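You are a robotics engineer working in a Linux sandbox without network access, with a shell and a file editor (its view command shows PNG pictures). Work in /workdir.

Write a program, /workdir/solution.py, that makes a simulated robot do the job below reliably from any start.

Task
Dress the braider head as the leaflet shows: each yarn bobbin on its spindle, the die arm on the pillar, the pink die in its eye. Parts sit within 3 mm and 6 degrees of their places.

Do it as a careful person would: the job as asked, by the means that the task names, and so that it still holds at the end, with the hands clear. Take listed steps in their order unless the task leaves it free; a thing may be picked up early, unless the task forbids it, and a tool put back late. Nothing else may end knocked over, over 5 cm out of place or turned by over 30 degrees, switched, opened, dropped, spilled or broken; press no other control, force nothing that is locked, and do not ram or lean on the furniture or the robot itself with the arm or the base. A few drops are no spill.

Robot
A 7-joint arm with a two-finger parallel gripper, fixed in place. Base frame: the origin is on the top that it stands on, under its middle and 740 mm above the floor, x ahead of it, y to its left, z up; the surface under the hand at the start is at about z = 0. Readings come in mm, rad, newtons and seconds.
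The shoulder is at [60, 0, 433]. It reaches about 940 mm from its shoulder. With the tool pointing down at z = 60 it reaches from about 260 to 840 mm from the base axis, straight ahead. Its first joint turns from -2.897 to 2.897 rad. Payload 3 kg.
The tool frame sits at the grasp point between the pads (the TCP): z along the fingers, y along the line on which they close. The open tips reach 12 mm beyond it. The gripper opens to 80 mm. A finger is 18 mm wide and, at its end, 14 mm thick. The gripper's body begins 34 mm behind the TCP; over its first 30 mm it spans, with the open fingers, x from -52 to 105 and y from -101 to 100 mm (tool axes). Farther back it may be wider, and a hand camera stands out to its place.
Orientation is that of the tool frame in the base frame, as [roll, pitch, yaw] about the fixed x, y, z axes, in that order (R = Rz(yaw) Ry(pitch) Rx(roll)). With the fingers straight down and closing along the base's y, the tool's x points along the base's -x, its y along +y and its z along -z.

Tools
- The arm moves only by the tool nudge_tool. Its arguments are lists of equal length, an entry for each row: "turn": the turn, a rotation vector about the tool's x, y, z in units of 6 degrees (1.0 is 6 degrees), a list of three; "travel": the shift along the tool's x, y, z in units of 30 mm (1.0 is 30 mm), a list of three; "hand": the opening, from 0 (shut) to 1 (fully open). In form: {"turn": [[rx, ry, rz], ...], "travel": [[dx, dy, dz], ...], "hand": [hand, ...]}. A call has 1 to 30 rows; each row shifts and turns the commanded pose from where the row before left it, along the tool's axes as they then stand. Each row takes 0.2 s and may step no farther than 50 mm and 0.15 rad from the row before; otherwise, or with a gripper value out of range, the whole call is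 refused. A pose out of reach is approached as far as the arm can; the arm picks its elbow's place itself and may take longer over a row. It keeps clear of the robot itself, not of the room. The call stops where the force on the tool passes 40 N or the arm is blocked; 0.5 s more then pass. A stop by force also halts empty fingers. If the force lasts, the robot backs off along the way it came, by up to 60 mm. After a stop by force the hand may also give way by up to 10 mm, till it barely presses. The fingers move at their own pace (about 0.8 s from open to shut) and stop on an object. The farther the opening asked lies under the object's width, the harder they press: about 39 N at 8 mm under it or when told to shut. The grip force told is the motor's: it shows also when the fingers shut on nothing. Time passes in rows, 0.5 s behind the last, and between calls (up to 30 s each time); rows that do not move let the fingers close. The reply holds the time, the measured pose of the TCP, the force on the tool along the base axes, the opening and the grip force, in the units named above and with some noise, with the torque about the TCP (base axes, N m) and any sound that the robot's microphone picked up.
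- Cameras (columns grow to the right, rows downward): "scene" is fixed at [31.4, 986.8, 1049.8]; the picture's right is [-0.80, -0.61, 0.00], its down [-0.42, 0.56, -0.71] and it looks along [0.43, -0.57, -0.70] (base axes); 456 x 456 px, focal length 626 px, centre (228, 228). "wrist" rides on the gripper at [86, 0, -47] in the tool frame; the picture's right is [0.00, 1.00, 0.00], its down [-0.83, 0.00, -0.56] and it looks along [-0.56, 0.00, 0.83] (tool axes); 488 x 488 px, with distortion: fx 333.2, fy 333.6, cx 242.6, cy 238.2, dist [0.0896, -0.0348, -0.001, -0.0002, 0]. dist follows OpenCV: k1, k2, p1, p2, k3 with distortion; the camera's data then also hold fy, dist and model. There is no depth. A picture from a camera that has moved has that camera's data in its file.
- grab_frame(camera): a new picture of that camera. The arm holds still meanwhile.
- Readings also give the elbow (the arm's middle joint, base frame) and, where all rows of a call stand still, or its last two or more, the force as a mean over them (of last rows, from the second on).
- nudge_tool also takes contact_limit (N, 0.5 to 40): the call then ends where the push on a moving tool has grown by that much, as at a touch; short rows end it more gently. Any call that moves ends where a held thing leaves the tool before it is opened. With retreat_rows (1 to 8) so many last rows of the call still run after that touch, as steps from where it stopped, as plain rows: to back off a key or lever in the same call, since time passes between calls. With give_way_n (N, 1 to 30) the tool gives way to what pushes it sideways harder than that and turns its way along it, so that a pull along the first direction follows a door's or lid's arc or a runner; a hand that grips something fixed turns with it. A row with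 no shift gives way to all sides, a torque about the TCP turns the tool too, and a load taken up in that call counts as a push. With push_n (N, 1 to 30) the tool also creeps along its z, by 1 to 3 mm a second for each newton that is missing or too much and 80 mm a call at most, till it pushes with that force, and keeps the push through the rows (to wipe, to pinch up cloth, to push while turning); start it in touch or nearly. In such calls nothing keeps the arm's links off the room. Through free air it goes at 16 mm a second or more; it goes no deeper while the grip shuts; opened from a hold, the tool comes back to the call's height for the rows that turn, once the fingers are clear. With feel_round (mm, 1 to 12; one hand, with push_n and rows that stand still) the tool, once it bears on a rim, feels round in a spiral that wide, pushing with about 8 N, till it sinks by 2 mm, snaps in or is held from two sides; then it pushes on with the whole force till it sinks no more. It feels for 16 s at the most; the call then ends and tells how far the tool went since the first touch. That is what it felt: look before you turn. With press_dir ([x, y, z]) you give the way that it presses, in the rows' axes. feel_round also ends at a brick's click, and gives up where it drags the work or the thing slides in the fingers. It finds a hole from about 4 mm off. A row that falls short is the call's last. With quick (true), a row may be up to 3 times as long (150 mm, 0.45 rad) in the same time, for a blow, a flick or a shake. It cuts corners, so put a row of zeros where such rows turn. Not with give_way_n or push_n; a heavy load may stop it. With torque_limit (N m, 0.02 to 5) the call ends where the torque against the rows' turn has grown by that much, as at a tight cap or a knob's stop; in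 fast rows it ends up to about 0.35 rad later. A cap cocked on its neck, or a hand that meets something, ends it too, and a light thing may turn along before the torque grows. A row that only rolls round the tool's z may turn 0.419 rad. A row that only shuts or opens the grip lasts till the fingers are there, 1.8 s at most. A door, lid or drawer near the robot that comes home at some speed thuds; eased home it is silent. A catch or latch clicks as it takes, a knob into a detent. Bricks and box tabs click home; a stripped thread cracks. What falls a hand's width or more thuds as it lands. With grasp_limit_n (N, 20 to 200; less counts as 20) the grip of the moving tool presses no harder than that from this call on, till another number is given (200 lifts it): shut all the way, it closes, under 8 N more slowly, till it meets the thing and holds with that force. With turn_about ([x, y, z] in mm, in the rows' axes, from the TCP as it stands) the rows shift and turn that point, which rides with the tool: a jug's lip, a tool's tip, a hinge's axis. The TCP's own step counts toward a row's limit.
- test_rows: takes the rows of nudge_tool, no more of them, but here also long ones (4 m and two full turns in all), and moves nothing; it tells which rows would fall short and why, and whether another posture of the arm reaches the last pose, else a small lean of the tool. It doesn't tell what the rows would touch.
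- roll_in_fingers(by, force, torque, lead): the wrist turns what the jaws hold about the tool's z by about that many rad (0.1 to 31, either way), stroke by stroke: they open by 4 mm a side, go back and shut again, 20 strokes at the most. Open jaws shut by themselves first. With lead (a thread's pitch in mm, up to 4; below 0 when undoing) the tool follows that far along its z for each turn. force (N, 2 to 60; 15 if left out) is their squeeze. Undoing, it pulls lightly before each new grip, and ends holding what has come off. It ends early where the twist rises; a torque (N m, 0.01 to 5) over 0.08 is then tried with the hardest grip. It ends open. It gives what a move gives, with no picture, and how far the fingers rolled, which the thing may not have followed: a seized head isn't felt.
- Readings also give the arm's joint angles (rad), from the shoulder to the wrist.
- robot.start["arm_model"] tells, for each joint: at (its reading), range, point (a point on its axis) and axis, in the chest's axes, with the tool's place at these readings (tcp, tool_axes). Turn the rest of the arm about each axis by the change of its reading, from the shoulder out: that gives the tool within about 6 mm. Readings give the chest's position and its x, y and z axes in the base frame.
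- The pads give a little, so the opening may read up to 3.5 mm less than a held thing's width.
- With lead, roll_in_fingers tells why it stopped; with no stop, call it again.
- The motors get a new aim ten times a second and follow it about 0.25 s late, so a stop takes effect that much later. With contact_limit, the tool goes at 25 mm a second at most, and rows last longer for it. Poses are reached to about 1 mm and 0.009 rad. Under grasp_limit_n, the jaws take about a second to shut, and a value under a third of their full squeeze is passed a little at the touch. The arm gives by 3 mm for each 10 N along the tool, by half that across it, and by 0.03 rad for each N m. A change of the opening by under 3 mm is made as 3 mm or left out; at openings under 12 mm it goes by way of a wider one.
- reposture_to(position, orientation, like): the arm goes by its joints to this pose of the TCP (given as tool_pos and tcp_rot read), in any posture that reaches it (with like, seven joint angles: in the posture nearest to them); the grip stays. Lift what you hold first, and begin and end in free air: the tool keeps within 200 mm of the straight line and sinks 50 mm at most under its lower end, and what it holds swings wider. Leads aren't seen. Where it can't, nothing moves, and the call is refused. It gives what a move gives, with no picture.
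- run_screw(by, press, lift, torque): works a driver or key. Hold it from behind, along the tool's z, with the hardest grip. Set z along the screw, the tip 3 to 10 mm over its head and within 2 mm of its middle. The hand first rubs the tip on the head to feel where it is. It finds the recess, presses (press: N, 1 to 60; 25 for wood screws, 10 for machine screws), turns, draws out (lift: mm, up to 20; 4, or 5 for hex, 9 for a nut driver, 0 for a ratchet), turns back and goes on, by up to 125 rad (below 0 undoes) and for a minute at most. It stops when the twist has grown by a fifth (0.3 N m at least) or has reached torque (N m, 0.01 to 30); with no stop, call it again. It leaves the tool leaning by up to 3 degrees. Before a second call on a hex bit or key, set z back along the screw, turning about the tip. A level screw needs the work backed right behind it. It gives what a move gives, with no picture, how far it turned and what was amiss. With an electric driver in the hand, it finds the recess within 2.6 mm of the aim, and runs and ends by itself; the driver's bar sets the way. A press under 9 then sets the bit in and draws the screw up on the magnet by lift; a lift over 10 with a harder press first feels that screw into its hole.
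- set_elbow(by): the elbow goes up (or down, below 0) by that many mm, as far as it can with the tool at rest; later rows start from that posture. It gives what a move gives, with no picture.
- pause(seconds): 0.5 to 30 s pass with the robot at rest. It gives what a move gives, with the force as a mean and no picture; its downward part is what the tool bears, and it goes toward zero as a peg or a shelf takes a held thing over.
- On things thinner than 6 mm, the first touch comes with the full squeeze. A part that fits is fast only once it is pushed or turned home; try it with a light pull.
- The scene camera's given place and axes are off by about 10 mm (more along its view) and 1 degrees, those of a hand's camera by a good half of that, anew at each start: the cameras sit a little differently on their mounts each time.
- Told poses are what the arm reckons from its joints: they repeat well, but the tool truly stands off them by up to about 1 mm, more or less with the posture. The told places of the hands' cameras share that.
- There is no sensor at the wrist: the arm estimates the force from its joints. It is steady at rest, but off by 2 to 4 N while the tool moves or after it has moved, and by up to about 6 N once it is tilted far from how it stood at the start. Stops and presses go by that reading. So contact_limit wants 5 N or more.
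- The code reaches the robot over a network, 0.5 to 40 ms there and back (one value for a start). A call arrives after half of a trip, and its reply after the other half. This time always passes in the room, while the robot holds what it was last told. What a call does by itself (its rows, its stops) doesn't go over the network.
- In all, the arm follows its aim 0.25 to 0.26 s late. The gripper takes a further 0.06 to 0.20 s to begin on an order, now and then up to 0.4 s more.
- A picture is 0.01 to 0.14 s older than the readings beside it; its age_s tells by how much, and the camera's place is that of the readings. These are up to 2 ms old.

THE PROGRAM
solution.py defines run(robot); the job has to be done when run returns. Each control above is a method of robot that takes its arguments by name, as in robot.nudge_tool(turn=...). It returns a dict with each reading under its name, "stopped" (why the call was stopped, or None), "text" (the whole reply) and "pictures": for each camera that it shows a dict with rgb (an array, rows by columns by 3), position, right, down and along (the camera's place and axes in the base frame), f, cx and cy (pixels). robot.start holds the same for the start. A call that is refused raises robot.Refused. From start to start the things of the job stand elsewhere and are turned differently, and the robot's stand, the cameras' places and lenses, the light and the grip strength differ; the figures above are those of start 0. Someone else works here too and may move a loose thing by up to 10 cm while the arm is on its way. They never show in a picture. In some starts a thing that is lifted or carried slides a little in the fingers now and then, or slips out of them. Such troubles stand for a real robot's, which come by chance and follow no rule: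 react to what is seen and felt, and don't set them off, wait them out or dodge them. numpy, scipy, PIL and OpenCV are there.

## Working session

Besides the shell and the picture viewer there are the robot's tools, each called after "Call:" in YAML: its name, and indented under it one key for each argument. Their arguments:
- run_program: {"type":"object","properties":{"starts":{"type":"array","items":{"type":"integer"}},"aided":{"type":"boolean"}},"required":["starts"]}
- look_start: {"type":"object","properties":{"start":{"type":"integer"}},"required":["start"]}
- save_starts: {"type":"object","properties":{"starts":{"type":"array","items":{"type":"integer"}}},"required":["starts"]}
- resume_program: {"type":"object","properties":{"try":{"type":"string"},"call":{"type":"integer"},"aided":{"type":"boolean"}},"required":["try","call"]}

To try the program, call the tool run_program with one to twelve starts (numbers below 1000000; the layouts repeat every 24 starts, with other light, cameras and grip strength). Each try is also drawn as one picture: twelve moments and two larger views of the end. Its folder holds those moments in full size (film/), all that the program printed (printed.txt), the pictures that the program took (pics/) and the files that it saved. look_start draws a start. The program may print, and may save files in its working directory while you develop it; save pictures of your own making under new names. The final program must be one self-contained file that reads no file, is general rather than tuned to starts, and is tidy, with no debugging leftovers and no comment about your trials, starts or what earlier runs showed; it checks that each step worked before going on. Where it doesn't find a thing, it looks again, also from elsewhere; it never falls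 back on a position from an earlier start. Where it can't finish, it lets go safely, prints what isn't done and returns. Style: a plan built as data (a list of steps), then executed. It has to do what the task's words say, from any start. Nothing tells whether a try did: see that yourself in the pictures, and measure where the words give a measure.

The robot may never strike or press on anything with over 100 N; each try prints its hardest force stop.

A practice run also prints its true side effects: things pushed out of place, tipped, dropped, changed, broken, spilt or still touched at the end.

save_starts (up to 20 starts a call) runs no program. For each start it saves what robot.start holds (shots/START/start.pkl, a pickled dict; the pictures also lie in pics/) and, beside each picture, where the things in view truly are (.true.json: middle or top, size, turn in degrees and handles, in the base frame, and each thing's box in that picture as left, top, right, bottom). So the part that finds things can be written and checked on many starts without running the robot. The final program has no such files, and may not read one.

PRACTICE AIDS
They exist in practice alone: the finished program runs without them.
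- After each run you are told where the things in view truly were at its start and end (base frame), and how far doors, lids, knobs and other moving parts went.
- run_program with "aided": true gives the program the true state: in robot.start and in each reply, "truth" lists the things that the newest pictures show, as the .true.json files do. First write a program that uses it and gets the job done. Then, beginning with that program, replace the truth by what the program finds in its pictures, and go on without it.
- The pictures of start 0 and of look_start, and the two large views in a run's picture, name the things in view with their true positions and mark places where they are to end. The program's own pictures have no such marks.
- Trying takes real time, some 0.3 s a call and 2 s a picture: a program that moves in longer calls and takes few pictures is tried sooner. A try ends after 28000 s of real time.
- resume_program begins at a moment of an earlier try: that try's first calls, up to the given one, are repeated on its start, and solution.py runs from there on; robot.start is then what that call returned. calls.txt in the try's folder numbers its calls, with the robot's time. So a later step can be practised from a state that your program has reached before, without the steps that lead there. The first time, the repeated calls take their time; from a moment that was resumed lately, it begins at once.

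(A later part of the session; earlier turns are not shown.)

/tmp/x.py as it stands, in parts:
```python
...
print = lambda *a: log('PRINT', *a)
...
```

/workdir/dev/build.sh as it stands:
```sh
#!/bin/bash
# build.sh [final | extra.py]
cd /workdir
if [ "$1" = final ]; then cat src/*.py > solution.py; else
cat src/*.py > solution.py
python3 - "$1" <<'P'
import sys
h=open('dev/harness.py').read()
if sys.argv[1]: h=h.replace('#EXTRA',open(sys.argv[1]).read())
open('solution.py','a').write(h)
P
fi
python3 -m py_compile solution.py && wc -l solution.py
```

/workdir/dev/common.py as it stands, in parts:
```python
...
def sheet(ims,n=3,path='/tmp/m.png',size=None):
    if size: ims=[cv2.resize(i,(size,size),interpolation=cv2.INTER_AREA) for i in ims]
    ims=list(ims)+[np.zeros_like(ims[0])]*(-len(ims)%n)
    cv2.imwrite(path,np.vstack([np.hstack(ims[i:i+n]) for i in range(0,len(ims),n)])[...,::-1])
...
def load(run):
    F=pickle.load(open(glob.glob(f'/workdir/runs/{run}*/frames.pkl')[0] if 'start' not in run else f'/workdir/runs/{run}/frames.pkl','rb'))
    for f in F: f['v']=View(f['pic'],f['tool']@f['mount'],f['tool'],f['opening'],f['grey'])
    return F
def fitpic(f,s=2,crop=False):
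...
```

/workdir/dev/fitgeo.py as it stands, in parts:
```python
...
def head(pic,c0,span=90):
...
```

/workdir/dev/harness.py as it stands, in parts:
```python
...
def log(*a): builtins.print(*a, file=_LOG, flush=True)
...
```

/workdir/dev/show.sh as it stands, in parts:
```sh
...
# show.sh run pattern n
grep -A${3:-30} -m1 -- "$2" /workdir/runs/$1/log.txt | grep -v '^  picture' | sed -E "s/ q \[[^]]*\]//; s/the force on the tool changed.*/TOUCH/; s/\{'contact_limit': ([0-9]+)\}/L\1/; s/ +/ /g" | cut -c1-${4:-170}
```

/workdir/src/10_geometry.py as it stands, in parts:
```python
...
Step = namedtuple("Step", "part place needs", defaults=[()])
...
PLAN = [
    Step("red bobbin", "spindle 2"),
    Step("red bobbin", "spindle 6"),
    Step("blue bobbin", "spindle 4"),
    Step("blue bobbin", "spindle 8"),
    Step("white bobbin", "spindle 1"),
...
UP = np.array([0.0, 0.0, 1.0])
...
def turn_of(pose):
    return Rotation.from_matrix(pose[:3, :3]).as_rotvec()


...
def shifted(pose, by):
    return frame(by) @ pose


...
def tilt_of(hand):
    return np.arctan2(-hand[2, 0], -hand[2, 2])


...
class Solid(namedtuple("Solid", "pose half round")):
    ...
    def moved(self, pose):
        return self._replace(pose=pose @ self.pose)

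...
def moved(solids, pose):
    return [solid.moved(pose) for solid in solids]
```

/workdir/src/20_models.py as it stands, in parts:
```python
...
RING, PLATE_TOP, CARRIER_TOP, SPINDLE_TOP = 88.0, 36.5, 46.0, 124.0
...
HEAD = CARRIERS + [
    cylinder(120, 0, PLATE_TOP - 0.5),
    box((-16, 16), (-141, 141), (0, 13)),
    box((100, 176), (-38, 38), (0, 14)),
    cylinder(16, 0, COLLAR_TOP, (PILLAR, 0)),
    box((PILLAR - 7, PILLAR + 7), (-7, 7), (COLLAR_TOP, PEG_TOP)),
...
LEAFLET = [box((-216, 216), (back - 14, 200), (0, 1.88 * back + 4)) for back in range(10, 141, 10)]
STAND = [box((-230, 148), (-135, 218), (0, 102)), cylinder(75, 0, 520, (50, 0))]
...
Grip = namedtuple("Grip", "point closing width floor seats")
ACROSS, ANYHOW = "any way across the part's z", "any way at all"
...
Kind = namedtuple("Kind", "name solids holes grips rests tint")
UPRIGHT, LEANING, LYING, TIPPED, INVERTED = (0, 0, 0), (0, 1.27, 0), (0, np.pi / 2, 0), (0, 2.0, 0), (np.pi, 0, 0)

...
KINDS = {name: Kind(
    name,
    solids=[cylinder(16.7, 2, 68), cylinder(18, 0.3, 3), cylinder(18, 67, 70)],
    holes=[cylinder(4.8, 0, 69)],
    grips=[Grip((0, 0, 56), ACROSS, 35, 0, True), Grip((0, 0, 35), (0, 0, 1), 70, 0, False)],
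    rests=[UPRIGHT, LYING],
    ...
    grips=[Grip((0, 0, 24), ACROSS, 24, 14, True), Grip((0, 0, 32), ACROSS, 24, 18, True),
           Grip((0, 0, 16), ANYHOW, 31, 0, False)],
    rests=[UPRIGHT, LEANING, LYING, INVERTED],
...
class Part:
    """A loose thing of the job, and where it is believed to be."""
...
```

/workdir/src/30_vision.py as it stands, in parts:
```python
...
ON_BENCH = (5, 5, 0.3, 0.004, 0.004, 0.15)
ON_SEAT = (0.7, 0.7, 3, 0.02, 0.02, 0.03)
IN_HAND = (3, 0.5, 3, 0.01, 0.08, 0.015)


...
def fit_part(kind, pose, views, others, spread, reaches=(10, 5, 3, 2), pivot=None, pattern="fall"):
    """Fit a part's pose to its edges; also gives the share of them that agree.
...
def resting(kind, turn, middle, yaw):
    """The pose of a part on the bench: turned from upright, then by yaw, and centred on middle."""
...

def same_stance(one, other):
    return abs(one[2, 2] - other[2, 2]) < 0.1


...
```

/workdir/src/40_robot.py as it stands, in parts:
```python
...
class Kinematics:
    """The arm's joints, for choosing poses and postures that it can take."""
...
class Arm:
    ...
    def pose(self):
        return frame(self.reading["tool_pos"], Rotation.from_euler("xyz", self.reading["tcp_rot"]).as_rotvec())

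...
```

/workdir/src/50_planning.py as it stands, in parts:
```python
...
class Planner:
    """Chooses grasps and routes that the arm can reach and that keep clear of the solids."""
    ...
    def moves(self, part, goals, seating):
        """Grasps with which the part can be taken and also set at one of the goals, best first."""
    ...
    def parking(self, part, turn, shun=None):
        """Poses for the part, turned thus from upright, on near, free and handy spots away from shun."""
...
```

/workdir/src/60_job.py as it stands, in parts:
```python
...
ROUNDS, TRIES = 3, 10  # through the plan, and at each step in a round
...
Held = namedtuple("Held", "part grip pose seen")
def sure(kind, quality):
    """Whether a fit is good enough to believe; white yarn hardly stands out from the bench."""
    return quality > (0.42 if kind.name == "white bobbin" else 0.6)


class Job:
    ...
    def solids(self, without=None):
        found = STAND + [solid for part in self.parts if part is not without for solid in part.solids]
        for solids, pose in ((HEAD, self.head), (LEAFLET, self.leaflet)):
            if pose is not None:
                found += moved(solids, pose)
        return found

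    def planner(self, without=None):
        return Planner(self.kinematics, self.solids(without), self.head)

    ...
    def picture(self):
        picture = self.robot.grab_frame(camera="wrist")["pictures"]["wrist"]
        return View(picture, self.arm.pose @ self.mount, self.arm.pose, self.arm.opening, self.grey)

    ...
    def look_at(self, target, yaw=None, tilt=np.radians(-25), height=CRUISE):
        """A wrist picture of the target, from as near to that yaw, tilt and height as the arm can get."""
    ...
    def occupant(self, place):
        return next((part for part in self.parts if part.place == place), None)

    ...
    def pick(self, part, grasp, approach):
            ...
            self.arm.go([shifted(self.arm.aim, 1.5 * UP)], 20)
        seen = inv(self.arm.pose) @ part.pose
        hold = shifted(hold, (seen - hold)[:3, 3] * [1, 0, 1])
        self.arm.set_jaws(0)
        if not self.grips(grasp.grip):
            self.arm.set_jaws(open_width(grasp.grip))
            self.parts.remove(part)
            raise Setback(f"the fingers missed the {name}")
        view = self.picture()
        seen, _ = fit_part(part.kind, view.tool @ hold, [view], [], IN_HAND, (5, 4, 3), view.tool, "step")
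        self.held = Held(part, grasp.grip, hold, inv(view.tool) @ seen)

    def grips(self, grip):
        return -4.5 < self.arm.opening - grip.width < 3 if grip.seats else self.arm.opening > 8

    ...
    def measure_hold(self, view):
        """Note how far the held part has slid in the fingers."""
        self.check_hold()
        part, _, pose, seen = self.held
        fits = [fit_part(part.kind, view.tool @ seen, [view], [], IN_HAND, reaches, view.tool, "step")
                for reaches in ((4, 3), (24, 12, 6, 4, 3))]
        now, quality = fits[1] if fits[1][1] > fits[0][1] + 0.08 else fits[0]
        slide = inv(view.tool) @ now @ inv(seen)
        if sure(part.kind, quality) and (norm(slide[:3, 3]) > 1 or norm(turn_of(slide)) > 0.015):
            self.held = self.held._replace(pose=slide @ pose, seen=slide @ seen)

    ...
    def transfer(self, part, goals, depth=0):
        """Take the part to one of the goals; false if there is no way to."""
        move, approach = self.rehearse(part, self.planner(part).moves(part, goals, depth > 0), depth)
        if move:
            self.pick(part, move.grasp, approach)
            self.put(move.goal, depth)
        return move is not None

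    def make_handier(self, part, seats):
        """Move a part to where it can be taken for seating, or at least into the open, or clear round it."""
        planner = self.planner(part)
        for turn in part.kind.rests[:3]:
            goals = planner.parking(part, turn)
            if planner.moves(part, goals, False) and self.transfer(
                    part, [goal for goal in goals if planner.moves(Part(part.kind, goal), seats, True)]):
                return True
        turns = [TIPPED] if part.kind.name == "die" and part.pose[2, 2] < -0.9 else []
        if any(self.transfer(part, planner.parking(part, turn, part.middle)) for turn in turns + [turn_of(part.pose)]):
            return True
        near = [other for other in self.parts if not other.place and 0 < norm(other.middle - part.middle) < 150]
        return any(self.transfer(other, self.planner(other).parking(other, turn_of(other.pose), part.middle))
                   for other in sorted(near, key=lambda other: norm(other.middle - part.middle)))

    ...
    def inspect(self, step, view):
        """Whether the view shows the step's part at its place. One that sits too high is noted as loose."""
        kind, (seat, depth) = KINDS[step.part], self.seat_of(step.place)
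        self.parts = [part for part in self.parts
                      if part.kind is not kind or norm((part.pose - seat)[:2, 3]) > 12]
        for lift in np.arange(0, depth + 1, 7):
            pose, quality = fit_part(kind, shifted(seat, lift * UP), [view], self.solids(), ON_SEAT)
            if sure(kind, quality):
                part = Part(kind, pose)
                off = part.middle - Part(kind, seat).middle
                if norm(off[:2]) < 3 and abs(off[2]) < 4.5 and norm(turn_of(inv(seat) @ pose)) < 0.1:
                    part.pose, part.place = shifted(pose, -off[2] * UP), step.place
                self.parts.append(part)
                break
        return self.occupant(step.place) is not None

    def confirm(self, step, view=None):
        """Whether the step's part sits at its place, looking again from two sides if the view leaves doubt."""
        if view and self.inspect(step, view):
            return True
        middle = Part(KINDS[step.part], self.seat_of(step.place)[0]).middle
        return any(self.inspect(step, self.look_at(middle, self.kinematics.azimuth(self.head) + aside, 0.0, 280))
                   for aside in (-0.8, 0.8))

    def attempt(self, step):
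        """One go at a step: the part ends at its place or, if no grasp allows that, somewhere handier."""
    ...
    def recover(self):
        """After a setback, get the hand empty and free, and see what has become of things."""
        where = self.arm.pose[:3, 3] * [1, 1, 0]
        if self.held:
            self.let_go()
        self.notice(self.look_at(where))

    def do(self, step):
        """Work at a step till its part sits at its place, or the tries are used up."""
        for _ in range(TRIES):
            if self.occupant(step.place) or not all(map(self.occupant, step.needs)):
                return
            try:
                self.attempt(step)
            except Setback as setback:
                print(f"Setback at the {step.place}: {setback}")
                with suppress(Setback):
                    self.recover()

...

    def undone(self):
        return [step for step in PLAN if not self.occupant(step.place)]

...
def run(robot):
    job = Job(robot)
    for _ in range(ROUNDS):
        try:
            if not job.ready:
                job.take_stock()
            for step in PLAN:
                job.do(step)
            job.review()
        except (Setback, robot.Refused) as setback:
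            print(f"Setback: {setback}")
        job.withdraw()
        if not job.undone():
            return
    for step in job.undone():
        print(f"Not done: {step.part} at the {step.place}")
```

```bash
cd /workdir; for s in 0 2 4 5 6 7 8 9 10 11; do grep "fit q.*die arm.* 14[0-9.]*\] tilt" runs/011_start$s/log.txt | tail -2 | sed -E 's/moved \[[^]]*\] die arm \[[^]]*\]//; s/ +/ /g' | tr '\n' '|'; echo; done; grep -c "push_n" runs/01[146]*/log.txt | grep -v ":0"; for s in 0 2 4 5 6 7 8 9 10 11; do awk "/place='eye'/{f=1} f" runs/011_start$s/log.txt | grep contact_limit | tail -n +2 | sed -E 's/.*t=[0-9]+ \[[^]]* ([0-9.]+) *\] F (\[[^]]*\]).*/\1 \2/; s/ +/ /g' | tr '\n' '|'; echo; done
```

```text
 fit q=0.85 tilt 0.6 yaw 90.1 ERR [ 0.4 0.1 -0.4] truetilt 1 trueyaw -180.0| fit q=0.84 tilt 0.5 yaw 90.1 ERR [ 0.2 0.1 -0.2] truetilt 1 trueyaw -180.0|
 fit q=0.97 tilt 1.5 yaw -0.1 ERR [ 0.3 -0.4 -0.8] truetilt 1 trueyaw 90.0| fit q=0.88 tilt 0.6 yaw -0.0 ERR [ 0.5 -0.2 0.1] truetilt 1 trueyaw 90.0|
 fit q=0.82 tilt 0.4 yaw 90.1 ERR [ 1.2 -1.1 -0.1] truetilt 1 trueyaw -180.0|
 fit q=0.80 tilt 1.3 yaw 45.0 ERR [ 0.5 -0.1 -1.4] truetilt 1 trueyaw 135.0| fit q=0.83 tilt 0.5 yaw 45.0 ERR [-0. -0.2 -1.5] truetilt 1 trueyaw 135.0|
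 fit q=0.93 tilt 1.3 yaw 90.1 ERR [ 0.3 -0.2 -0.1] truetilt 1 trueyaw -180.0| fit q=0.89 tilt 0.9 yaw 90.1 ERR [ 0.8 -0.3 0.2] truetilt 1 trueyaw 180.0|
 fit q=0.81 tilt 1.3 yaw 90.1 ERR [-0. -0.2 -0.6] truetilt 1 trueyaw -180.0| fit q=0.83 tilt 0.7 yaw 90.1 ERR [ 0.5 -0.6 -0.3] truetilt 1 trueyaw -180.0|
 fit q=0.82 tilt 1.3 yaw 45.0 ERR [ 0.7 -0.1 -0.6] truetilt 1 trueyaw 135.0| fit q=0.88 tilt 0.4 yaw 45.1 ERR [ 0.6 -0.5 -0.3] truetilt 1 trueyaw 135.0|
 fit q=0.76 tilt 1.5 yaw 90.1 ERR [ 0.2 0.8 -0.3] truetilt 1 trueyaw -180.0| fit q=0.85 tilt 0.5 yaw 90.0 ERR [-0. 0.4 -0.3] truetilt 1 trueyaw -180.0|
 fit q=0.90 tilt 1.5 yaw 45.1 ERR [-0.6 1.5 -0.8] truetilt 1 trueyaw 135.0|
 fit q=0.92 tilt 1.5 yaw 89.9 ERR [-0.3 0.5 -1.1] truetilt 1 trueyaw -180.0| fit q=0.88 tilt 0.7 yaw 89.9 ERR [-0.3 0.3 -0.9] truetilt 1 trueyaw 180.0|
runs/011_start4/log.txt:1
161.7 [ 1.1 -1.7 1.5]|56.3 [-1. 1.4 -0.9]|56.1 [-0.9 -3. 2.5]|54.9 [ 0.2 0. -1.8]|171.1 [ 1.7 -1.2 -0.9]|105.3 [-0.6 -0.6 -1.1]|101.1 [-0.8 -0.8 -1. ]|55.2 [-0.5 0.3 0.6]|170.4 [-0.1 0.3 -0.5]|105.9 [ 0.5 -0.9 -0.4]|101.5 [ 0.6 -0.7 0. ]|55.3 [ 0.9 -0.5 0. ]|170.9 [ 0.8 -1.5 0.7]|105.4 [ 0.3 -1.9 0.1]|101.3 [-0.1 -1.8 1.3]|
160.4 [0.1 1.4 1.6]|
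175.8 [ 0.2 1.4 -0.1]|175.4 [ 0.7 1.6 -0.4]|
159.5 [-0.7 -1.1 3.2]|
159.8 [-1. -0.7 2.3]|
159.4 [ 0.6 1. -1.4]|
160.6 [-1.7 -2.3 2.5]|
159.1 [ 0.5 -2.9 2.5]|
161.1 [1.2 1.7 0.6]|
159.3 [ 2.6 -0.1 -1.1]|
```

```bash
cd /workdir; python3 - <<'E'
def sub(f,a,b):
    s=open(f).read(); assert s.count(a)==1,(f,a,s.count(a)); open(f,'w').write(s.replace(a,b))
def cut(f,a,b,new):
    s=open(f).read(); i=s.index(a); k=s.index(b,i) if b else len(s); open(f,'w').write(s[:i]+new+s[k:])
j='src/60_job.py'
cut(j,'''        turns = [TIPPED] if''','''        near = [other''','''        if part.kind.name == "die" and part.pose[2, 2] < -0.9:
            if self.transfer(part, [shifted(goal, 7 * UP) for goal in planner.parking(part, TIPPED)]):
                return True
        if self.transfer(part, planner.parking(part, turn_of(part.pose), part.middle)):
            return True
''')
cut(j,'    def do(self, step):','    def undone(self)','''    def due(self, step):
        return not self.occupant(step.place) and all(map(self.occupant, step.needs))

    def do(self, step):
        """Work at a step till its part sits at its place, or the tries are used up."""
        if step.needs and self.due(step):
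            self.review()
        for _ in range(TRIES):
            if not self.due(step):
                return
            try:
                self.attempt(step)
            except Setback as setback:
                print(f"Setback at the {step.place}: {setback}")
                with suppress(Setback):
                    self.recover()
                    self.confirm(step)

    def review(self):
        """Look the head over; a part that no longer sits at its place counts as not done."""
        view = self.look_at(self.head[:3, 3] + SPINDLE_TOP * UP, height=300)
        for step in PLAN:
            if self.occupant(step.place) and all(map(self.occupant, step.needs)):
                self.confirm(step, view)

''')
sub(j,'except (Setback, robot.Refused) as setback:','except (Setback, robot.Refused, ValueError) as setback:')
E
cat > /tmp/l.py <<'E'
exec(open('dev/common.py').read())
f=load('016_start34')[-1]; H=f['head']
K=Kinematics(pickle.load(open('shots/10/start.pkl','rb')))
parts=[Part(KINDS[n],p) for n,p,pl in f['parts'] if pl]
P=Planner(K,STAND+moved(HEAD,H)+moved(LEAFLET,f['leaflet'])+[x for p in parts for x in p.solids],H)
for c in ((539,-401),(653,-254),(281,-79)):
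  d=Part(KINDS['die'],resting(KINDS['die'],INVERTED,c,0))
  for a,l in ((2.0,0),(2.0,7),(2.0,10),(2.1,7)):
    M=P.moves(d,[shifted(g,l*UP) for g in P.parking(d,(0,a,0))],False); print(c,a,l,len(M),[(round(m.cost,1),round(np.degrees(tilt_of(m.grasp.tool))),m.grasp.grip.width) for m in M[:2]])
E
python3 /tmp/l.py
```

```text
(539, -401) 2.0 0 0 []
(539, -401) 2.0 7 66 [(np.float64(4.1), 8, 24), (np.float64(4.1), 8, 24)]
(539, -401) 2.0 10 72 [(np.float64(4.0), 8, 24), (np.float64(4.1), 8, 24)]
(539, -401) 2.1 7 72 [(np.float64(3.5), 8, 24), (np.float64(3.7), 8, 24)]
(653, -254) 2.0 0 0 []
(653, -254) 2.0 7 0 []
(653, -254) 2.0 10 78 [(np.float64(3.9), 8, 24), (np.float64(4.0), 8, 24)]
(653, -254) 2.1 7 78 [(np.float64(3.6), 8, 24), (np.float64(3.7), 8, 24)]
(281, -79) 2.0 0 0 []
(281, -79) 2.0 7 0 []
(281, -79) 2.0 10 0 []
(281, -79) 2.1 7 0 []
```

```bash
cd /workdir; sed -i 's/(0, 2.0, 0), (np.pi, 0, 0)/(0, 2.05, 0), (np.pi, 0, 0)/' src/20_models.py; sed -i 's/shifted(goal, 7 \* UP) for goal in planner.parking(part, TIPPED)/shifted(goal, 10 * UP) for goal in planner.parking(part, TIPPED)/' src/60_job.py; (echo "SEED=1; TILT=(0.1,0.7); HEIGHT=(25,80); ROOM=25; TOSSES={'eye':5}; LAST='eye'"; cat dev/x_loop.py) > /tmp/x.py; dev/build.sh /tmp/x.py
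```

```text
1547 solution.py
```

Call:
run_program:
  starts: [25,27,29,31]
  aided: true

```text
start 25: the program ran to its end; ended at 1425 s after 903 calls; force stops 0; side effects: none; picture: runs/017_start25/film.png
truly, at the start (base frame, mm): yarn bobbin middle [285.0, -726.0, 35.0], turned -52.0 degrees; yarn bobbin middle [293.0, -632.0, 35.0], turned 44.0 degrees; yarn bobbin middle [378.0, -311.0, 35.0], turned 82.0 degrees; yarn bobbin middle [403.0, -580.0, 35.0], turned -47.0 degrees; yarn bobbin middle [380.0, -210.0, 35.0], turned 53.0 degrees; yarn bobbin middle [377.0, -784.0, 35.0], turned 140.0 degrees; yarn bobbin middle [201.0, -770.0, 35.0], turned -129.0 degrees; yarn bobbin middle [376.0, -437.0, 35.0], turned -26.0 degrees; die arm middle [240.0, -168.0, 12.0], turned -114.0 degrees; braiding die middle [89.0, -272.0, 14.0], turned 143.0 degrees
truly, at the end (base frame, mm): yarn bobbin middle [246.0, -542.0, 81.0], turned -47.0 degrees; yarn bobbin middle [131.0, -426.0, 81.0], turned 16.0 degrees; yarn bobbin middle [293.0, -426.0, 81.0], turned 70.0 degrees; yarn bobbin middle [293.0, -494.0, 81.0], turned -43.0 degrees; yarn bobbin middle [178.0, -378.0, 81.0], turned 12.0 degrees; yarn bobbin middle [179.0, -542.0, 81.0], turned -13.0 degrees; yarn bobbin middle [131.0, -494.0, 81.0], turned -156.0 degrees; yarn bobbin middle [245.0, -378.0, 81.0], turned -40.0 degrees; die arm middle [138.0, -460.0, 146.0], turned 90.0 degrees; braiding die middle [83.0, -611.0, 11.0], turned 63.0 degrees; braider leaflet middle [-25.0, -664.0, 133.0], turned 101.0 degrees
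die t0@244:ok1 t72@186:ok5 t180@280:ok5 t72@199:FAIL10

start 27: the program ran to its end; ended at 2690 s after 1864 calls; force stops 0; side effects: none; picture: runs/017_start27/film.png
truly, at the start (base frame, mm): yarn bobbin middle [366.0, -215.0, 35.0], turned 93.0 degrees; yarn bobbin middle [568.0, -639.0, 35.0], turned -134.0 degrees; yarn bobbin middle [126.0, -353.0, 35.0], turned 52.0 degrees; yarn bobbin middle [641.0, -542.0, 35.0], turned -16.0 degrees; yarn bobbin middle [329.0, -139.0, 35.0], turned -44.0 degrees; yarn bobbin middle [486.0, -491.0, 35.0], turned 161.0 degrees; yarn bobbin middle [484.0, -699.0, 35.0], turned 49.0 degrees; yarn bobbin middle [235.0, -142.0, 35.0], turned -138.0 degrees; die arm middle [66.0, -284.0, 12.0], turned -20.0 degrees; braiding die middle [265.0, -52.0, 14.0], turned -157.0 degrees
truly, at the end (base frame, mm): yarn bobbin middle [415.0, -421.0, 81.0], turned 48.0 degrees; yarn bobbin middle [253.0, -422.0, 81.0], turned -151.0 degrees; yarn bobbin middle [368.0, -306.0, 81.0], turned 124.0 degrees; yarn bobbin middle [415.0, -354.0, 81.0], turned -30.0 degrees; yarn bobbin middle [252.0, -354.0, 81.0], turned -119.0 degrees; yarn bobbin middle [367.0, -469.0, 81.0], turned 59.0 degrees; yarn bobbin middle [300.0, -469.0, 81.0], turned -2.0 degrees; yarn bobbin middle [300.0, -306.0, 81.0], turned -150.0 degrees; die arm middle [282.0, -440.0, 146.0], turned 135.0 degrees; braiding die middle [336.0, -389.0, 154.0], turned -113.0 degrees
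die t72@234:ok1 t90@273:FAIL10

start 29: the program ran to its end; ended at 1377 s after 901 calls; force stops 0; side effects: none; picture: runs/017_start29/film.png
truly, at the start (base frame, mm): yarn bobbin middle [623.0, -377.0, 35.0], turned 132.0 degrees; yarn bobbin middle [619.0, -507.0, 35.0], turned 37.0 degrees; yarn bobbin middle [343.0, -118.0, 35.0], turned 45.0 degrees; yarn bobbin middle [661.0, -450.0, 35.0], turned 17.0 degrees; yarn bobbin middle [266.0, 37.0, 35.0], turned -143.0 degrees; yarn bobbin middle [532.0, -464.0, 35.0], turned -97.0 degrees; yarn bobbin middle [731.0, -437.0, 35.0], turned 43.0 degrees; yarn bobbin middle [386.0, -20.0, 35.0], turned -38.0 degrees; die arm middle [552.0, -143.0, 12.0], turned 35.0 degrees; braiding die middle [275.0, -167.0, 14.0], turned -138.0 degrees; braider leaflet middle [490.0, -690.0, 133.0], turned 141.0 degrees
truly, at the end (base frame, mm): yarn bobbin middle [521.0, -315.0, 81.0], turned 89.0 degrees; yarn bobbin middle [473.0, -363.0, 81.0], turned 32.0 degrees; yarn bobbin middle [474.0, -200.0, 81.0], turned 30.0 degrees; yarn bobbin middle [521.0, -248.0, 81.0], turned 34.0 degrees; yarn bobbin middle [358.0, -248.0, 81.0], turned 82.0 degrees; yarn bobbin middle [359.0, -315.0, 81.0], turned -62.0 degrees; yarn bobbin middle [407.0, -362.0, 81.0], turned -32.0 degrees; yarn bobbin middle [406.0, -200.0, 81.0], turned -64.0 degrees; die arm middle [388.0, -334.0, 146.0], turned 135.0 degrees; braiding die middle [562.0, -354.0, 14.0], turned -22.0 degrees
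die t90@224:ok1 t180@331:ok5 t90@237:ok2 t180@142:FAIL10

start 31: the program ran to its end; ended at 1581 s after 940 calls; force stops 0; side effects: none; picture: runs/017_start31/film.png
truly, at the start (base frame, mm): yarn bobbin middle [416.0, 428.0, 35.0], turned 130.0 degrees; yarn bobbin middle [846.0, 338.0, 35.0], turned 32.0 degrees; yarn bobbin middle [319.0, 448.0, 35.0], turned 37.0 degrees; yarn bobbin middle [598.0, 200.0, 35.0], turned 92.0 degrees; yarn bobbin middle [34.0, 319.0, 35.0], turned 61.0 degrees; yarn bobbin middle [514.0, 415.0, 35.0], turned -159.0 degrees; yarn bobbin middle [591.0, 434.0, 35.0], turned -66.0 degrees; yarn bobbin middle [219.0, 459.0, 35.0], turned -67.0 degrees; die arm middle [190.0, 336.0, 12.0], turned 62.0 degrees; braiding die middle [243.0, 222.0, 14.0], turned -178.0 degrees
truly, at the end (base frame, mm): yarn bobbin middle [491.0, 296.0, 81.0], turned 114.0 degrees; yarn bobbin middle [492.0, 229.0, 81.0], turned -121.0 degrees; yarn bobbin middle [375.0, 344.0, 81.0], turned 35.0 degrees; yarn bobbin middle [376.0, 180.0, 81.0], turned 108.0 degrees; yarn bobbin middle [329.0, 229.0, 81.0], turned 2.0 degrees; yarn bobbin middle [443.0, 344.0, 81.0], turned 128.0 degrees; yarn bobbin middle [328.0, 296.0, 81.0], turned -95.0 degrees; die arm middle [410.0, 189.0, 146.0], turned -180.0 degrees; braiding die middle [410.0, 262.0, 144.0], turned 132.0 degrees; braider leaflet middle [711.0, 3.0, 133.0], turned -175.0 degrees
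die t180@231:ok7 t180@169:ok4 t90@362:ok3 t90@185:ok2 t90@160:ok2
```

```bash
cd /workdir; cat > dev/ev.sh <<'E'
#!/bin/bash
# ev.sh run nth-drop n : events only
awk -v k="$2" '/^DROP/{n++} n>=k' /workdir/runs/$1/log.txt | grep -E "^DROP|^STEP|^PRINT|noticed|hold |fit q|^REVIEW|CRASH|moves [0-9]|push_n" | awk '/moves/{n++; last=$0; next} {if(n) print last, "x" n; n=0; print}' | sed -E "s/STEP Step.*place='([^']*)'.*/STEP \1/; s/ +/ /g; s/moved \[[^]]*\] //; s/'//g; s/(DROP.{0,12}).*centre: (\[[^]]*\]).*tilt: ([0-9]+).*/\1 \2 t\3/; s/hold .* NOW/hold/; s/trueyaw.*//; s/truetilt /T/" | grep -v "fit q=0.[0-3]" | uniq | cut -c1-${4:-110} | head -${3:-60}
E
dev/ev.sh 017_start25 4 14; echo; dev/ev.sh 017_start29 4 14; echo; dev/ev.sh 017_start27 2 46
```

```text
DROP die {name:  [83.0, -611.0, 11.0] t72
REVIEW
 fit q=0.90 red bobbin [ 177.8 -378.3 80.9] tilt 0.3 ERR [-0.2 -0.3 -0.1] T0 
 fit q=0.96 red bobbin [ 245.7 -541. 80. ] tilt 0.6 ERR [-0.3 1. -1. ] T0 
 fit q=0.80 blue bobbin [ 292.9 -426.2 79.5] tilt 0.4 ERR [-0.1 -0.2 -1.5] T0 
 fit q=0.80 blue bobbin [ 130.7 -493.8 80.1] tilt 0.6 ERR [-0.3 0.2 -0.9] T0 
 fit q=0.88 white bobbin [ 130.5 -425.9 80.7] tilt 0.2 ERR [-0.5 0.1 -0.3] T0 
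 fit q=0.79 white bobbin [ 245.4 -378.3 80.5] tilt 0.5 ERR [ 0.4 -0.3 -0.5] T0 
 fit q=0.70 white bobbin [ 293.2 -493.3 80. ] tilt 0.5 ERR [ 0.2 0.7 -1. ] T0 
 fit q=0.80 white bobbin [ 178.7 -541.3 80.3] tilt 0.3 ERR [-0.3 0.7 -0.7] T0 
 fit q=0.88 die arm [ 138.1 -460. 145.3] tilt 0.8 yaw 0.1 ERR [ 0.1 0. -0.7] T1 
STEP eye
 noticed [die[84, -610, 12]]
 moves 0 [] x5

DROP die {name:  [562.0, -354.0, 14.0] t180
REVIEW
 fit q=0.87 red bobbin [ 358.2 -248.6 80.4] tilt 0.3 ERR [ 0.2 -0.6 -0.6] T0 
 fit q=0.96 red bobbin [ 521.2 -315.3 80.9] tilt 0.1 ERR [ 0.2 -0.3 -0.1] T0 
 fit q=0.88 blue bobbin [ 474. -200.5 80.7] tilt 0.4 ERR [-0. -0.5 -0.3] T0 
 fit q=0.81 blue bobbin [ 406.7 -362.8 79.3] tilt 0.4 ERR [-0.3 -0.8 -1.7] T0 
 fit q=0.82 white bobbin [ 358.9 -315.6 79. ] tilt 0.4 ERR [-0.1 -0.6 -2. ] T0 
 fit q=0.81 white bobbin [ 406.2 -200.3 80.2] tilt 0.5 ERR [ 0.2 -0.3 -0.8] T0 
 fit q=0.84 white bobbin [ 521.4 -248.5 80.8] tilt 0.1 ERR [ 0.4 -0.5 -0.2] T0 
 fit q=0.89 white bobbin [ 473.6 -363.3 81.2] tilt 0.2 ERR [ 0.6 -0.3 0.2] T0 
 fit q=0.86 die arm [ 388.1 -334. 145.3] tilt 0.7 yaw 45.1 ERR [ 0.1 -0. -0.7] T1 
STEP eye
 noticed [die[562, -354, 14]]
 moves 10 [5.2/24/0/24, 5.2/24/0/24, 5.7/32/0/24] x1

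DROP die {name:  [559.0, -542.0, 12.0] t90
REVIEW
 fit q=0.85 red bobbin [ 252.1 -354.4 80. ] tilt 0.4 ERR [ 0.1 -0.4 -1. ] T0 
 fit q=0.95 red bobbin [ 414.7 -421.4 80.4] tilt 0.4 ERR [-0.3 -0.4 -0.6] T0 
 fit q=0.80 blue bobbin [ 367.3 -306.9 79.5] tilt 0.5 ERR [-0.7 -0.9 -1.5] T0 
 fit q=0.78 blue bobbin [ 299.6 -469.3 80.8] tilt 0.7 ERR [-0.4 -0.3 -0.2] T0 
 fit q=0.86 white bobbin [ 252.2 -421.8 79.2] tilt 0.6 ERR [-0.8 0.2 -1.8] T0 
 fit q=0.80 white bobbin [ 299.6 -306.7 79.5] tilt 0.3 ERR [-0.4 -0.7 -1.5] T0 
 fit q=0.81 white bobbin [ 414.9 -354.4 80.5] tilt 0.3 ERR [-0.1 -0.4 -0.5] T0 
 fit q=0.89 white bobbin [ 366.6 -469.6 80.8] tilt 0.3 ERR [-0.4 -0.6 -0.2] T0 
 fit q=0.85 die arm [ 281.4 -440.1 145.5] tilt 0.8 yaw 44.9 ERR [-0.6 -0.1 -0.5] T1 
STEP eye
 noticed [die[559, -543, 12]]
 moves 4 [6.5/16/0/24, 6.6/16/0/24, 6.7/8/0/24] x1
 fit q=0.80 die [ 558.4 -543.1 11.8] tilt 90.0 ERR [-0.6 -1.1 -0.2] T90 
 fit q=0.78 die [ 557.1 -544.9 11.5] tilt 89.6 ERR [-2.9 -1.9 -0.5] T90 
 fit q=0.66 die [ 333.5 -388.2 172.9] tilt 1.4 ERR [-0.5 -0.2 -2.1] T1 
 fit q=1.00 die [ 332.3 -385.7 170.6] tilt 9.7 ERR [-1.7 2.3 -4.4] T1 
 hold die [ 332.4 -386.3 172.8] tilt 9.2 ERR [-1.6 1.7 -2.2] T1 
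 fit q=1.00 die [ 333.3 -387.7 171.6] tilt 1.5 ERR [-0.7 2.3 -5.4] T10 
 fit q=1.00 die [ 333.2 -387.8 171.6] tilt 1.5 ERR [-0.8 2.2 -5.4] T10 
 hold die [ 333.2 -388. 173.8] tilt 1.1 ERR [-0.8 2. -3.2] T10 
 fit q=1.00 die [ 334.3 -388.6 170.1] tilt 0.8 ERR [-1.7 2.4 -5.9] T11 
 fit q=1.00 die [ 334.2 -388.5 169.9] tilt 0.9 ERR [-1.8 2.5 -6.1] T11 
 hold die [ 334.3 -388.7 172.4] tilt 0.8 ERR [-1.7 2.3 -3.6] T11 
PRINT Setback at the eye: the arm fell short of its aim
 noticed []
STEP eye
 noticed []
PRINT Setback at the eye: no die was found
 noticed []
STEP eye
 noticed []
PRINT Setback at the eye: no die was found
 noticed []
STEP eye
 noticed []
PRINT Setback at the eye: no die was found
 noticed []
STEP eye
 noticed []
PRINT Setback at the eye: no die was found
 noticed []
STEP eye
 noticed []
PRINT Setback at the eye: no die was found
```

```bash
cd /workdir; sed -i 's/grep -v "fit q=0.\[0-3\]"/grep -v "fit q=0.[0-3]" | awk "\/^REVIEW\/{r=1} \/^STEP\/{r=0} !r"/' dev/ev.sh; dev/ev.sh 017_start29 4 16; awk '/^DROP/{n++} n>=2' runs/017_start27/log.txt | grep -A32 -m1 "die \[ 557.1" | grep -v "picture\|fit q" | sed -E "s/ q \[[^]]*\]//; s/the force on the tool changed.*/TOUCH/; s/\{'contact_limit': ([0-9]+)\}/L\1/; s/ +/ /g" | cut -c1-130; cat > /tmp/l.py <<'E'
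exec(open('dev/common.py').read())
F=load('017_start27'); ks=[k for k,f in enumerate(F) if f['held']=='die'][-3:]
ims=[fitpic(F[k],1) for k in [ks[0]-1]+ks[:2]]
F=load('017_start25'); ims.append(fitpic(F[-1],1))
F=load('017_start29'); ims+= [fitpic(f,1) for f in F[-4:-2]]
sheet(ims,3)
E
python3 /tmp/l.py
```

```text
DROP die {name:  [562.0, -354.0, 14.0] t180
STEP eye
 noticed [die[562, -354, 14]]
 moves 10 [5.2/24/0/24, 5.2/24/0/24, 5.7/32/0/24] x1
 fit q=0.86 die [ 562. -353.9 13.8] tilt 180.0 ERR [-0. 0.1 -0.2] T180 
PRINT Setback at the eye: the die does not lie as it seemed to
 noticed [die[562, -354, 14]]
STEP eye
 noticed [die[563, -354, 14]]
 moves 0 [] x6
PRINT Setback at the eye: the die cannot be reached
 noticed [die[563, -354, 14]]
STEP eye
 noticed [die[562, -354, 14]]
 moves 0 [] x6
PRINT Setback at the eye: the die cannot be reached
 447 nudge 23 t=724 [ 463.3 -467.3 138.1] F [ 0.9 -1.1 0.1] o 22.6 38.3 
 448 nudge 23 t=729 [ 335.8 -392.1 192.2] F [ 1.3 -0.4 -1.5] o 22.6 38.0 
 hold [-29.3 0.2 18.1] [152.4 -0.2 95.6] NOW die [ 332.4 -386.3 172.8] tilt 9.2 ERR [-1.6 1.7 -2.2] truetilt 1 trueyaw -73.0
 450 nudge 11 t=732 [ 334.8 -390.9 188.6] F [-0.2 -1.3 -0.4] o 22.6 38.2 
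 451 nudge 16 L8 t=734 [ 335.6 -391.4 174.4] F [ 1.9 -0.2 2. ] o 22.6 38.4 stopped in row 12: TOUCH
 452 nudge 6 t=736 [ 335.1 -391.1 194.9] F [-0.3 -1.4 -0.4] o 22.6 37.8 
 hold [-29.7 0.3 19. ] [153.5 -0.3 93.6] NOW die [ 333.2 -388. 173.8] tilt 1.1 ERR [-0.8 2. -3.2] truetilt 10 trueyaw -73.0
 454 nudge 4 t=738 [ 334.7 -390.8 189.2] F [ 1.2 0.8 -0.1] o 22.6 38.6 
 455 nudge 16 L8 t=740 [ 335.2 -391. 174.4] F [0.5 0. 4.2] o 22.6 37.8 stopped in row 12: TOUCH
 456 nudge 7 L18 t=742 [ 336. -391.2 173.1] F [0.6 2.6 5.6] o 22.6 38.0 stopped in row 7: TOUCH
 457 nudge 6 t=744 [ 336. -391.4 193.5] F [ 1.5 -1.3 -1. ] o 22.6 37.9 
 hold [-29.7 0.3 19. ] [153.5 -0.3 93.6] NOW die [ 334.3 -388.7 172.4] tilt 0.8 ERR [-1.7 2.3 -3.6] truetilt 11 trueyaw -73.0
 459 nudge 4 t=746 [ 335.1 -391.3 188.9] F [ 2.5 -0.1 -0.7] o 22.6 38.3 
 460 nudge 16 L8 t=748 [ 335.5 -391.4 174.4] F [-0.4 1.7 3.7] o 22.6 38.2 stopped in row 12: TOUCH
 461 nudge 7 L18 t=750 [ 336.2 -391.6 171.3] F [ 1.8 4.5 17.7] o 22.6 37.9 
 462 nudge 4 t=752 [ 336.3 -391.3 171.1] F [ 2.6 5. 18.3] o 22.6 38.6 
 463 nudge 4 t=753 [ 336.4 -390.8 170.7] F [ 2.8 5.6 18.6] o 22.6 38.1 
 464 nudge 4 t=754 [ 336.3 -390.7 170.6] F [ 2.5 5.8 18.5] o 22.6 37.7 
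 465 nudge 1 t=757 [ 336.5 -390.7 174.1] F [-0.9 -0.5 -1. ] o 45.6 0.0 
 466 nudge 2 t=758 [ 336.5 -390.7 174.1] F [-0.9 -0.4 -0.9] o 45.6 0.1 
 467 nudge 7 t=760 [ 334.3 -390.9 224.5] F [ 0.3 0.5 -0.8] o 45.6 0.0 
 468 nudge 4 t=761 [ 334.2 -390.9 224.5] F [ 0.4 0.5 -0.6] o 45.6 0.2 
 469 nudge 4 t=762 [ 334.2 -390.9 224.5] F [ 0.2 0.5 -0.8] o 45.6 0.2 
```

View /tmp/m.png

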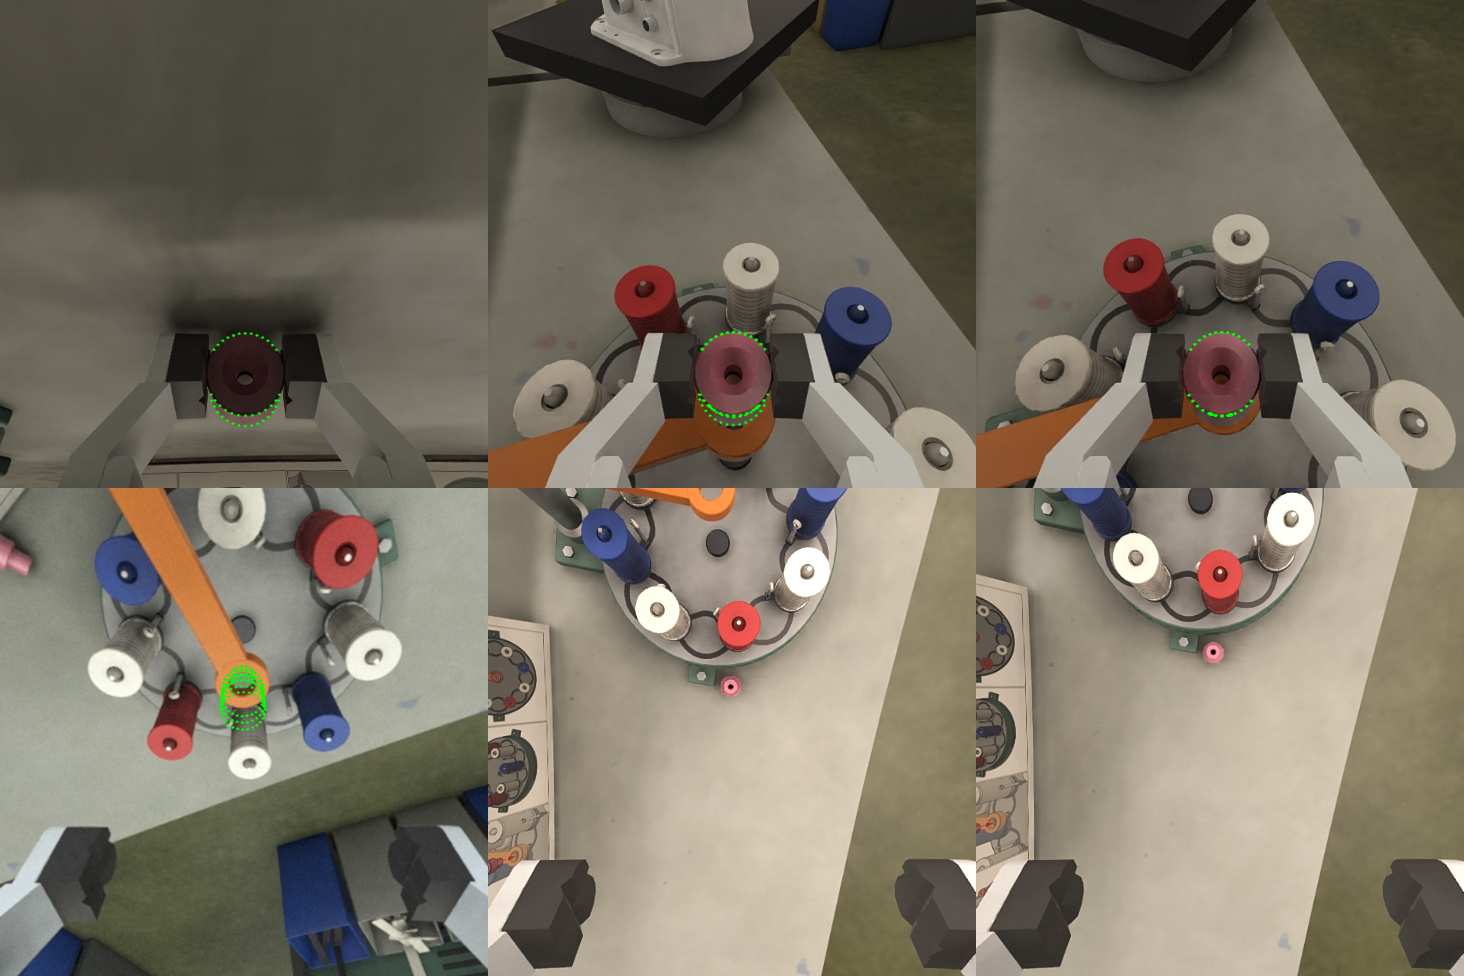

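```bash
cd /workdir; python3 - <<'E'
def sub(f,a,b):
    s=open(f).read(); assert s.count(a)==1,(f,a,s.count(a)); open(f,'w').write(s.replace(a,b))
def cut(f,a,b,new):
    s=open(f).read(); i=s.index(a); k=s.index(b,i) if b else len(s); open(f,'w').write(s[:i]+new+s[k:])
m='src/20_models.py'; v='src/30_vision.py'; j='src/60_job.py'
sub(m,"Grip((0, 0, 16), ANYHOW, 31, 0, False)]","Grip((0, 0, 0), ACROSS, 15, 0, False), Grip((0, 0, 16), ANYHOW, 31, 0, False)]")
sub(v,'''ON_SEAT = (0.7, 0.7, 3, 0.02, 0.02, 0.03)
IN_HAND = (3, 0.5, 3, 0.01, 0.08, 0.015)
''','''ON_SEAT = (0.7, 0.7, 3, 0.02, 0.02, 0.03)
PERCHED = (2, 2, 3, 0.1, 0.1, 0.1)
''')
sub(v,'''def same_stance(one, other):''','''def fit_held(kind, hold, view, reaches):
    """Fit a part between the pads: its pose in the tool frame and the quality. The stubby die shows no tilt."""
    spread = (3, 0.5, 3, 0.01, 0.005 if kind.name == "die" else 0.08, 0.015)
    pose, quality = fit_part(kind, view.tool @ hold, [view], [], spread, reaches, view.tool, "step")
    return inv(view.tool) @ pose, quality


def same_stance(one, other):''')
cut(j,'''        view = self.picture()
        seen, _ = fit_part''','''    def grips(''','''        self.held = Held(part, grasp.grip, hold, fit_held(part.kind, hold, self.picture(), (5, 4, 3))[0])

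''')
cut(j,'''        fits = [fit_part(part.kind, view.tool @ seen''','''        if sure(part.kind, quality) and (norm(slide''','''        near, far = (fit_held(part.kind, seen, view, reaches) for reaches in ((4, 3), (24, 12, 6, 4, 3)))
        now, quality = far if far[1] > near[1] + 0.08 else near
        slide = now @ inv(seen)
''')
sub(j,'''[view], self.solids(), ON_SEAT)''','''[view], self.solids(),
                                     PERCHED if lift else ON_SEAT)''')
E
grep -n "IN_HAND" src/*; (echo "SEED=2; TILT=(0.2,0.9); HEIGHT=(25,100); ROOM=30; TOSSES={'spindle 2':2,'spindle 4':2,'spindle 1':3,'spindle 7':1,'pillar':3}; LAST='pillar'"; cat dev/x_loop.py) > /tmp/x.py; dev/build.sh /tmp/x.py
```

```text
1552 solution.py
```

Call:
run_program:
  starts: [26,30,32,35]
  aided: true

```text
start 26: the program ran to its end; ended at 1451 s after 874 calls; force stops 0; side effects: none; picture: runs/018_start26/film.png
truly, at the start (base frame, mm): yarn bobbin middle [394.0, -788.0, 35.0], turned -122.0 degrees; yarn bobbin middle [237.0, -599.0, 35.0], turned -10.0 degrees; yarn bobbin middle [426.0, -406.0, 35.0], turned -77.0 degrees; yarn bobbin middle [314.0, -627.0, 35.0], turned -128.0 degrees; yarn bobbin middle [320.0, -18.0, 35.0], turned -61.0 degrees; yarn bobbin middle [189.0, -703.0, 35.0], turned 95.0 degrees; yarn bobbin middle [425.0, -673.0, 35.0], turned -10.0 degrees; yarn bobbin middle [379.0, -232.0, 35.0], turned 24.0 degrees; die arm middle [234.0, -132.0, 12.0], turned -110.0 degrees; braiding die middle [308.0, -254.0, 14.0], turned -51.0 degrees
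truly, at the end (base frame, mm): yarn bobbin middle [296.0, -492.0, 81.0], turned 61.0 degrees; yarn bobbin middle [228.0, -491.0, 81.0], turned 27.0 degrees; yarn bobbin middle [181.0, -444.0, 81.0], turned -58.0 degrees; yarn bobbin middle [344.0, -444.0, 81.0], turned -109.0 degrees; yarn bobbin middle [229.0, -329.0, 81.0], turned 41.0 degrees; yarn bobbin middle [180.0, -376.0, 81.0], turned -32.0 degrees; yarn bobbin middle [343.0, -377.0, 81.0], turned 26.0 degrees; yarn bobbin middle [295.0, -328.0, 81.0], turned 0.0 degrees; die arm middle [188.0, -410.0, 146.0], turned 90.0 degrees; braiding die middle [308.0, -254.0, 14.0], turned -51.0 degrees; braider leaflet middle [-22.0, -690.0, 133.0], turned 83.0 degrees
red bobbin t0@222:ok1 t0@173:ok1
blue bobbin t0@163:ok1 t90@151:ok3
white bobbin t0@184:ok1 t0@267:ok1 t0@187:ok1
white bobbin t0@262:ok1
die arm t0@325:ok1 t0@313:ok1 t0@256:ok1

start 30: the program ran to its end; ended at 3111 s after 2223 calls; force stops 0; side effects: none; picture: runs/018_start30/film.png
truly, at the start (base frame, mm): yarn bobbin middle [599.0, 336.0, 35.0], turned 117.0 degrees; yarn bobbin middle [806.0, 259.0, 35.0], turned 13.0 degrees; yarn bobbin middle [358.0, 76.0, 35.0], turned 1.0 degrees; yarn bobbin middle [836.0, 339.0, 35.0], turned -171.0 degrees; yarn bobbin middle [295.0, 170.0, 35.0], turned 101.0 degrees; yarn bobbin middle [652.0, 155.0, 35.0], turned 135.0 degrees; yarn bobbin middle [707.0, 354.0, 35.0], turned -22.0 degrees; yarn bobbin middle [308.0, 256.0, 35.0], turned -7.0 degrees; die arm middle [390.0, 377.0, 12.0], turned -65.0 degrees; braiding die middle [256.0, 308.0, 14.0], turned -7.0 degrees
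truly, at the end (base frame, mm): yarn bobbin middle [541.0, 247.0, 81.0], turned 110.0 degrees; yarn bobbin middle [427.0, 131.0, 81.0], turned 15.0 degrees; yarn bobbin middle [427.0, 293.0, 81.0], turned 172.0 degrees; yarn bobbin middle [541.0, 178.0, 81.0], turned 147.0 degrees; yarn bobbin middle [379.0, 178.0, 81.0], turned -132.0 degrees; yarn bobbin middle [493.0, 293.0, 81.0], turned -93.0 degrees; yarn bobbin middle [494.0, 131.0, 81.0], turned 45.0 degrees; yarn bobbin middle [379.0, 247.0, 81.0], turned 44.0 degrees; die arm middle [460.0, 139.0, 154.0], turned -180.0 degrees; braiding die middle [256.0, 308.0, 14.0], turned -7.0 degrees; braider leaflet middle [623.0, -108.0, 133.0], turned -174.0 degrees
red bobbin t90@231:ok2 toss failed the hand could not be raised:ok5
blue bobbin t0@144:ok1 t0@307:ok1
white bobbin t0@252:ok2 t0@288:ok1 t0@244:ok1
white bobbin t0@187:ok1
die arm t0@319:ok1 t0@257:FAIL10

start 32: the program ran to its end; ended at 2112 s after 1271 calls; force stops 0; side effects: none; picture: runs/018_start32/film.png
truly, at the start (base frame, mm): yarn bobbin middle [809.0, -394.0, 35.0], turned -159.0 degrees; yarn bobbin middle [630.0, -173.0, 35.0], turned 117.0 degrees; yarn bobbin middle [348.0, -31.0, 35.0], turned 101.0 degrees; yarn bobbin middle [743.0, -514.0, 35.0], turned 73.0 degrees; yarn bobbin middle [311.0, 153.0, 35.0], turned 128.0 degrees; yarn bobbin middle [438.0, -357.0, 35.0], turned -106.0 degrees; yarn bobbin middle [746.0, -317.0, 35.0], turned 133.0 degrees; yarn bobbin middle [274.0, 52.0, 35.0], turned 75.0 degrees; die arm middle [151.0, -200.0, 12.0], turned -30.0 degrees; braiding die middle [255.0, 107.0, 14.0], turned 138.0 degrees
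truly, at the end (base frame, mm): 
red bobbin t0@242:ok1 t90@201:ok2
blue bobbin t?@441:ok1 t?@441:ok1
white bobbin t?@441:ok2 t?@441:ok2 t?@441:ok1
white bobbin t?@441:ok2
die arm t?@441:ok1 t?@441:ok1 t?@441:ok1

start 35: the program ran to its end; ended at 448 s after 328 calls; force stops 0; side effects: none; picture: runs/018_start35/film.png
truly, at the start (base frame, mm): yarn bobbin middle [850.0, 314.0, 35.0], turned -16.0 degrees; yarn bobbin middle [750.0, 290.0, 35.0], turned 92.0 degrees; yarn bobbin middle [250.0, 312.0, 35.0], turned -67.0 degrees; yarn bobbin middle [620.0, 302.0, 35.0], turned 11.0 degrees; yarn bobbin middle [447.0, 325.0, 35.0], turned -160.0 degrees; yarn bobbin middle [680.0, 228.0, 35.0], turned 73.0 degrees; yarn bobbin middle [683.0, 129.0, 35.0], turned 41.0 degrees; yarn bobbin middle [297.0, 220.0, 35.0], turned 115.0 degrees; die arm middle [288.0, -2.0, 12.0], turned -81.0 degrees; braiding die middle [326.0, 295.0, 14.0], turned 145.0 degrees
truly, at the end (base frame, mm): yarn bobbin middle [850.0, 314.0, 35.0], turned -16.0 degrees; yarn bobbin middle [750.0, 290.0, 35.0], turned 92.0 degrees; yarn bobbin middle [250.0, 312.0, 35.0], turned -67.0 degrees; yarn bobbin middle [620.0, 302.0, 35.0], turned 11.0 degrees; yarn bobbin middle [231.0, 141.0, 18.0], turned -53.0 degrees; yarn bobbin middle [680.0, 228.0, 35.0], turned 73.0 degrees; yarn bobbin middle [683.0, 129.0, 35.0], turned 41.0 degrees; yarn bobbin middle [297.0, 220.0, 35.0], turned 115.0 degrees; die arm middle [288.0, -2.0, 12.0], turned -81.0 degrees; braiding die middle [326.0, 295.0, 14.0], turned 145.0 degrees
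red bobbin t0@196:ok1 t90@280:FAIL10
```

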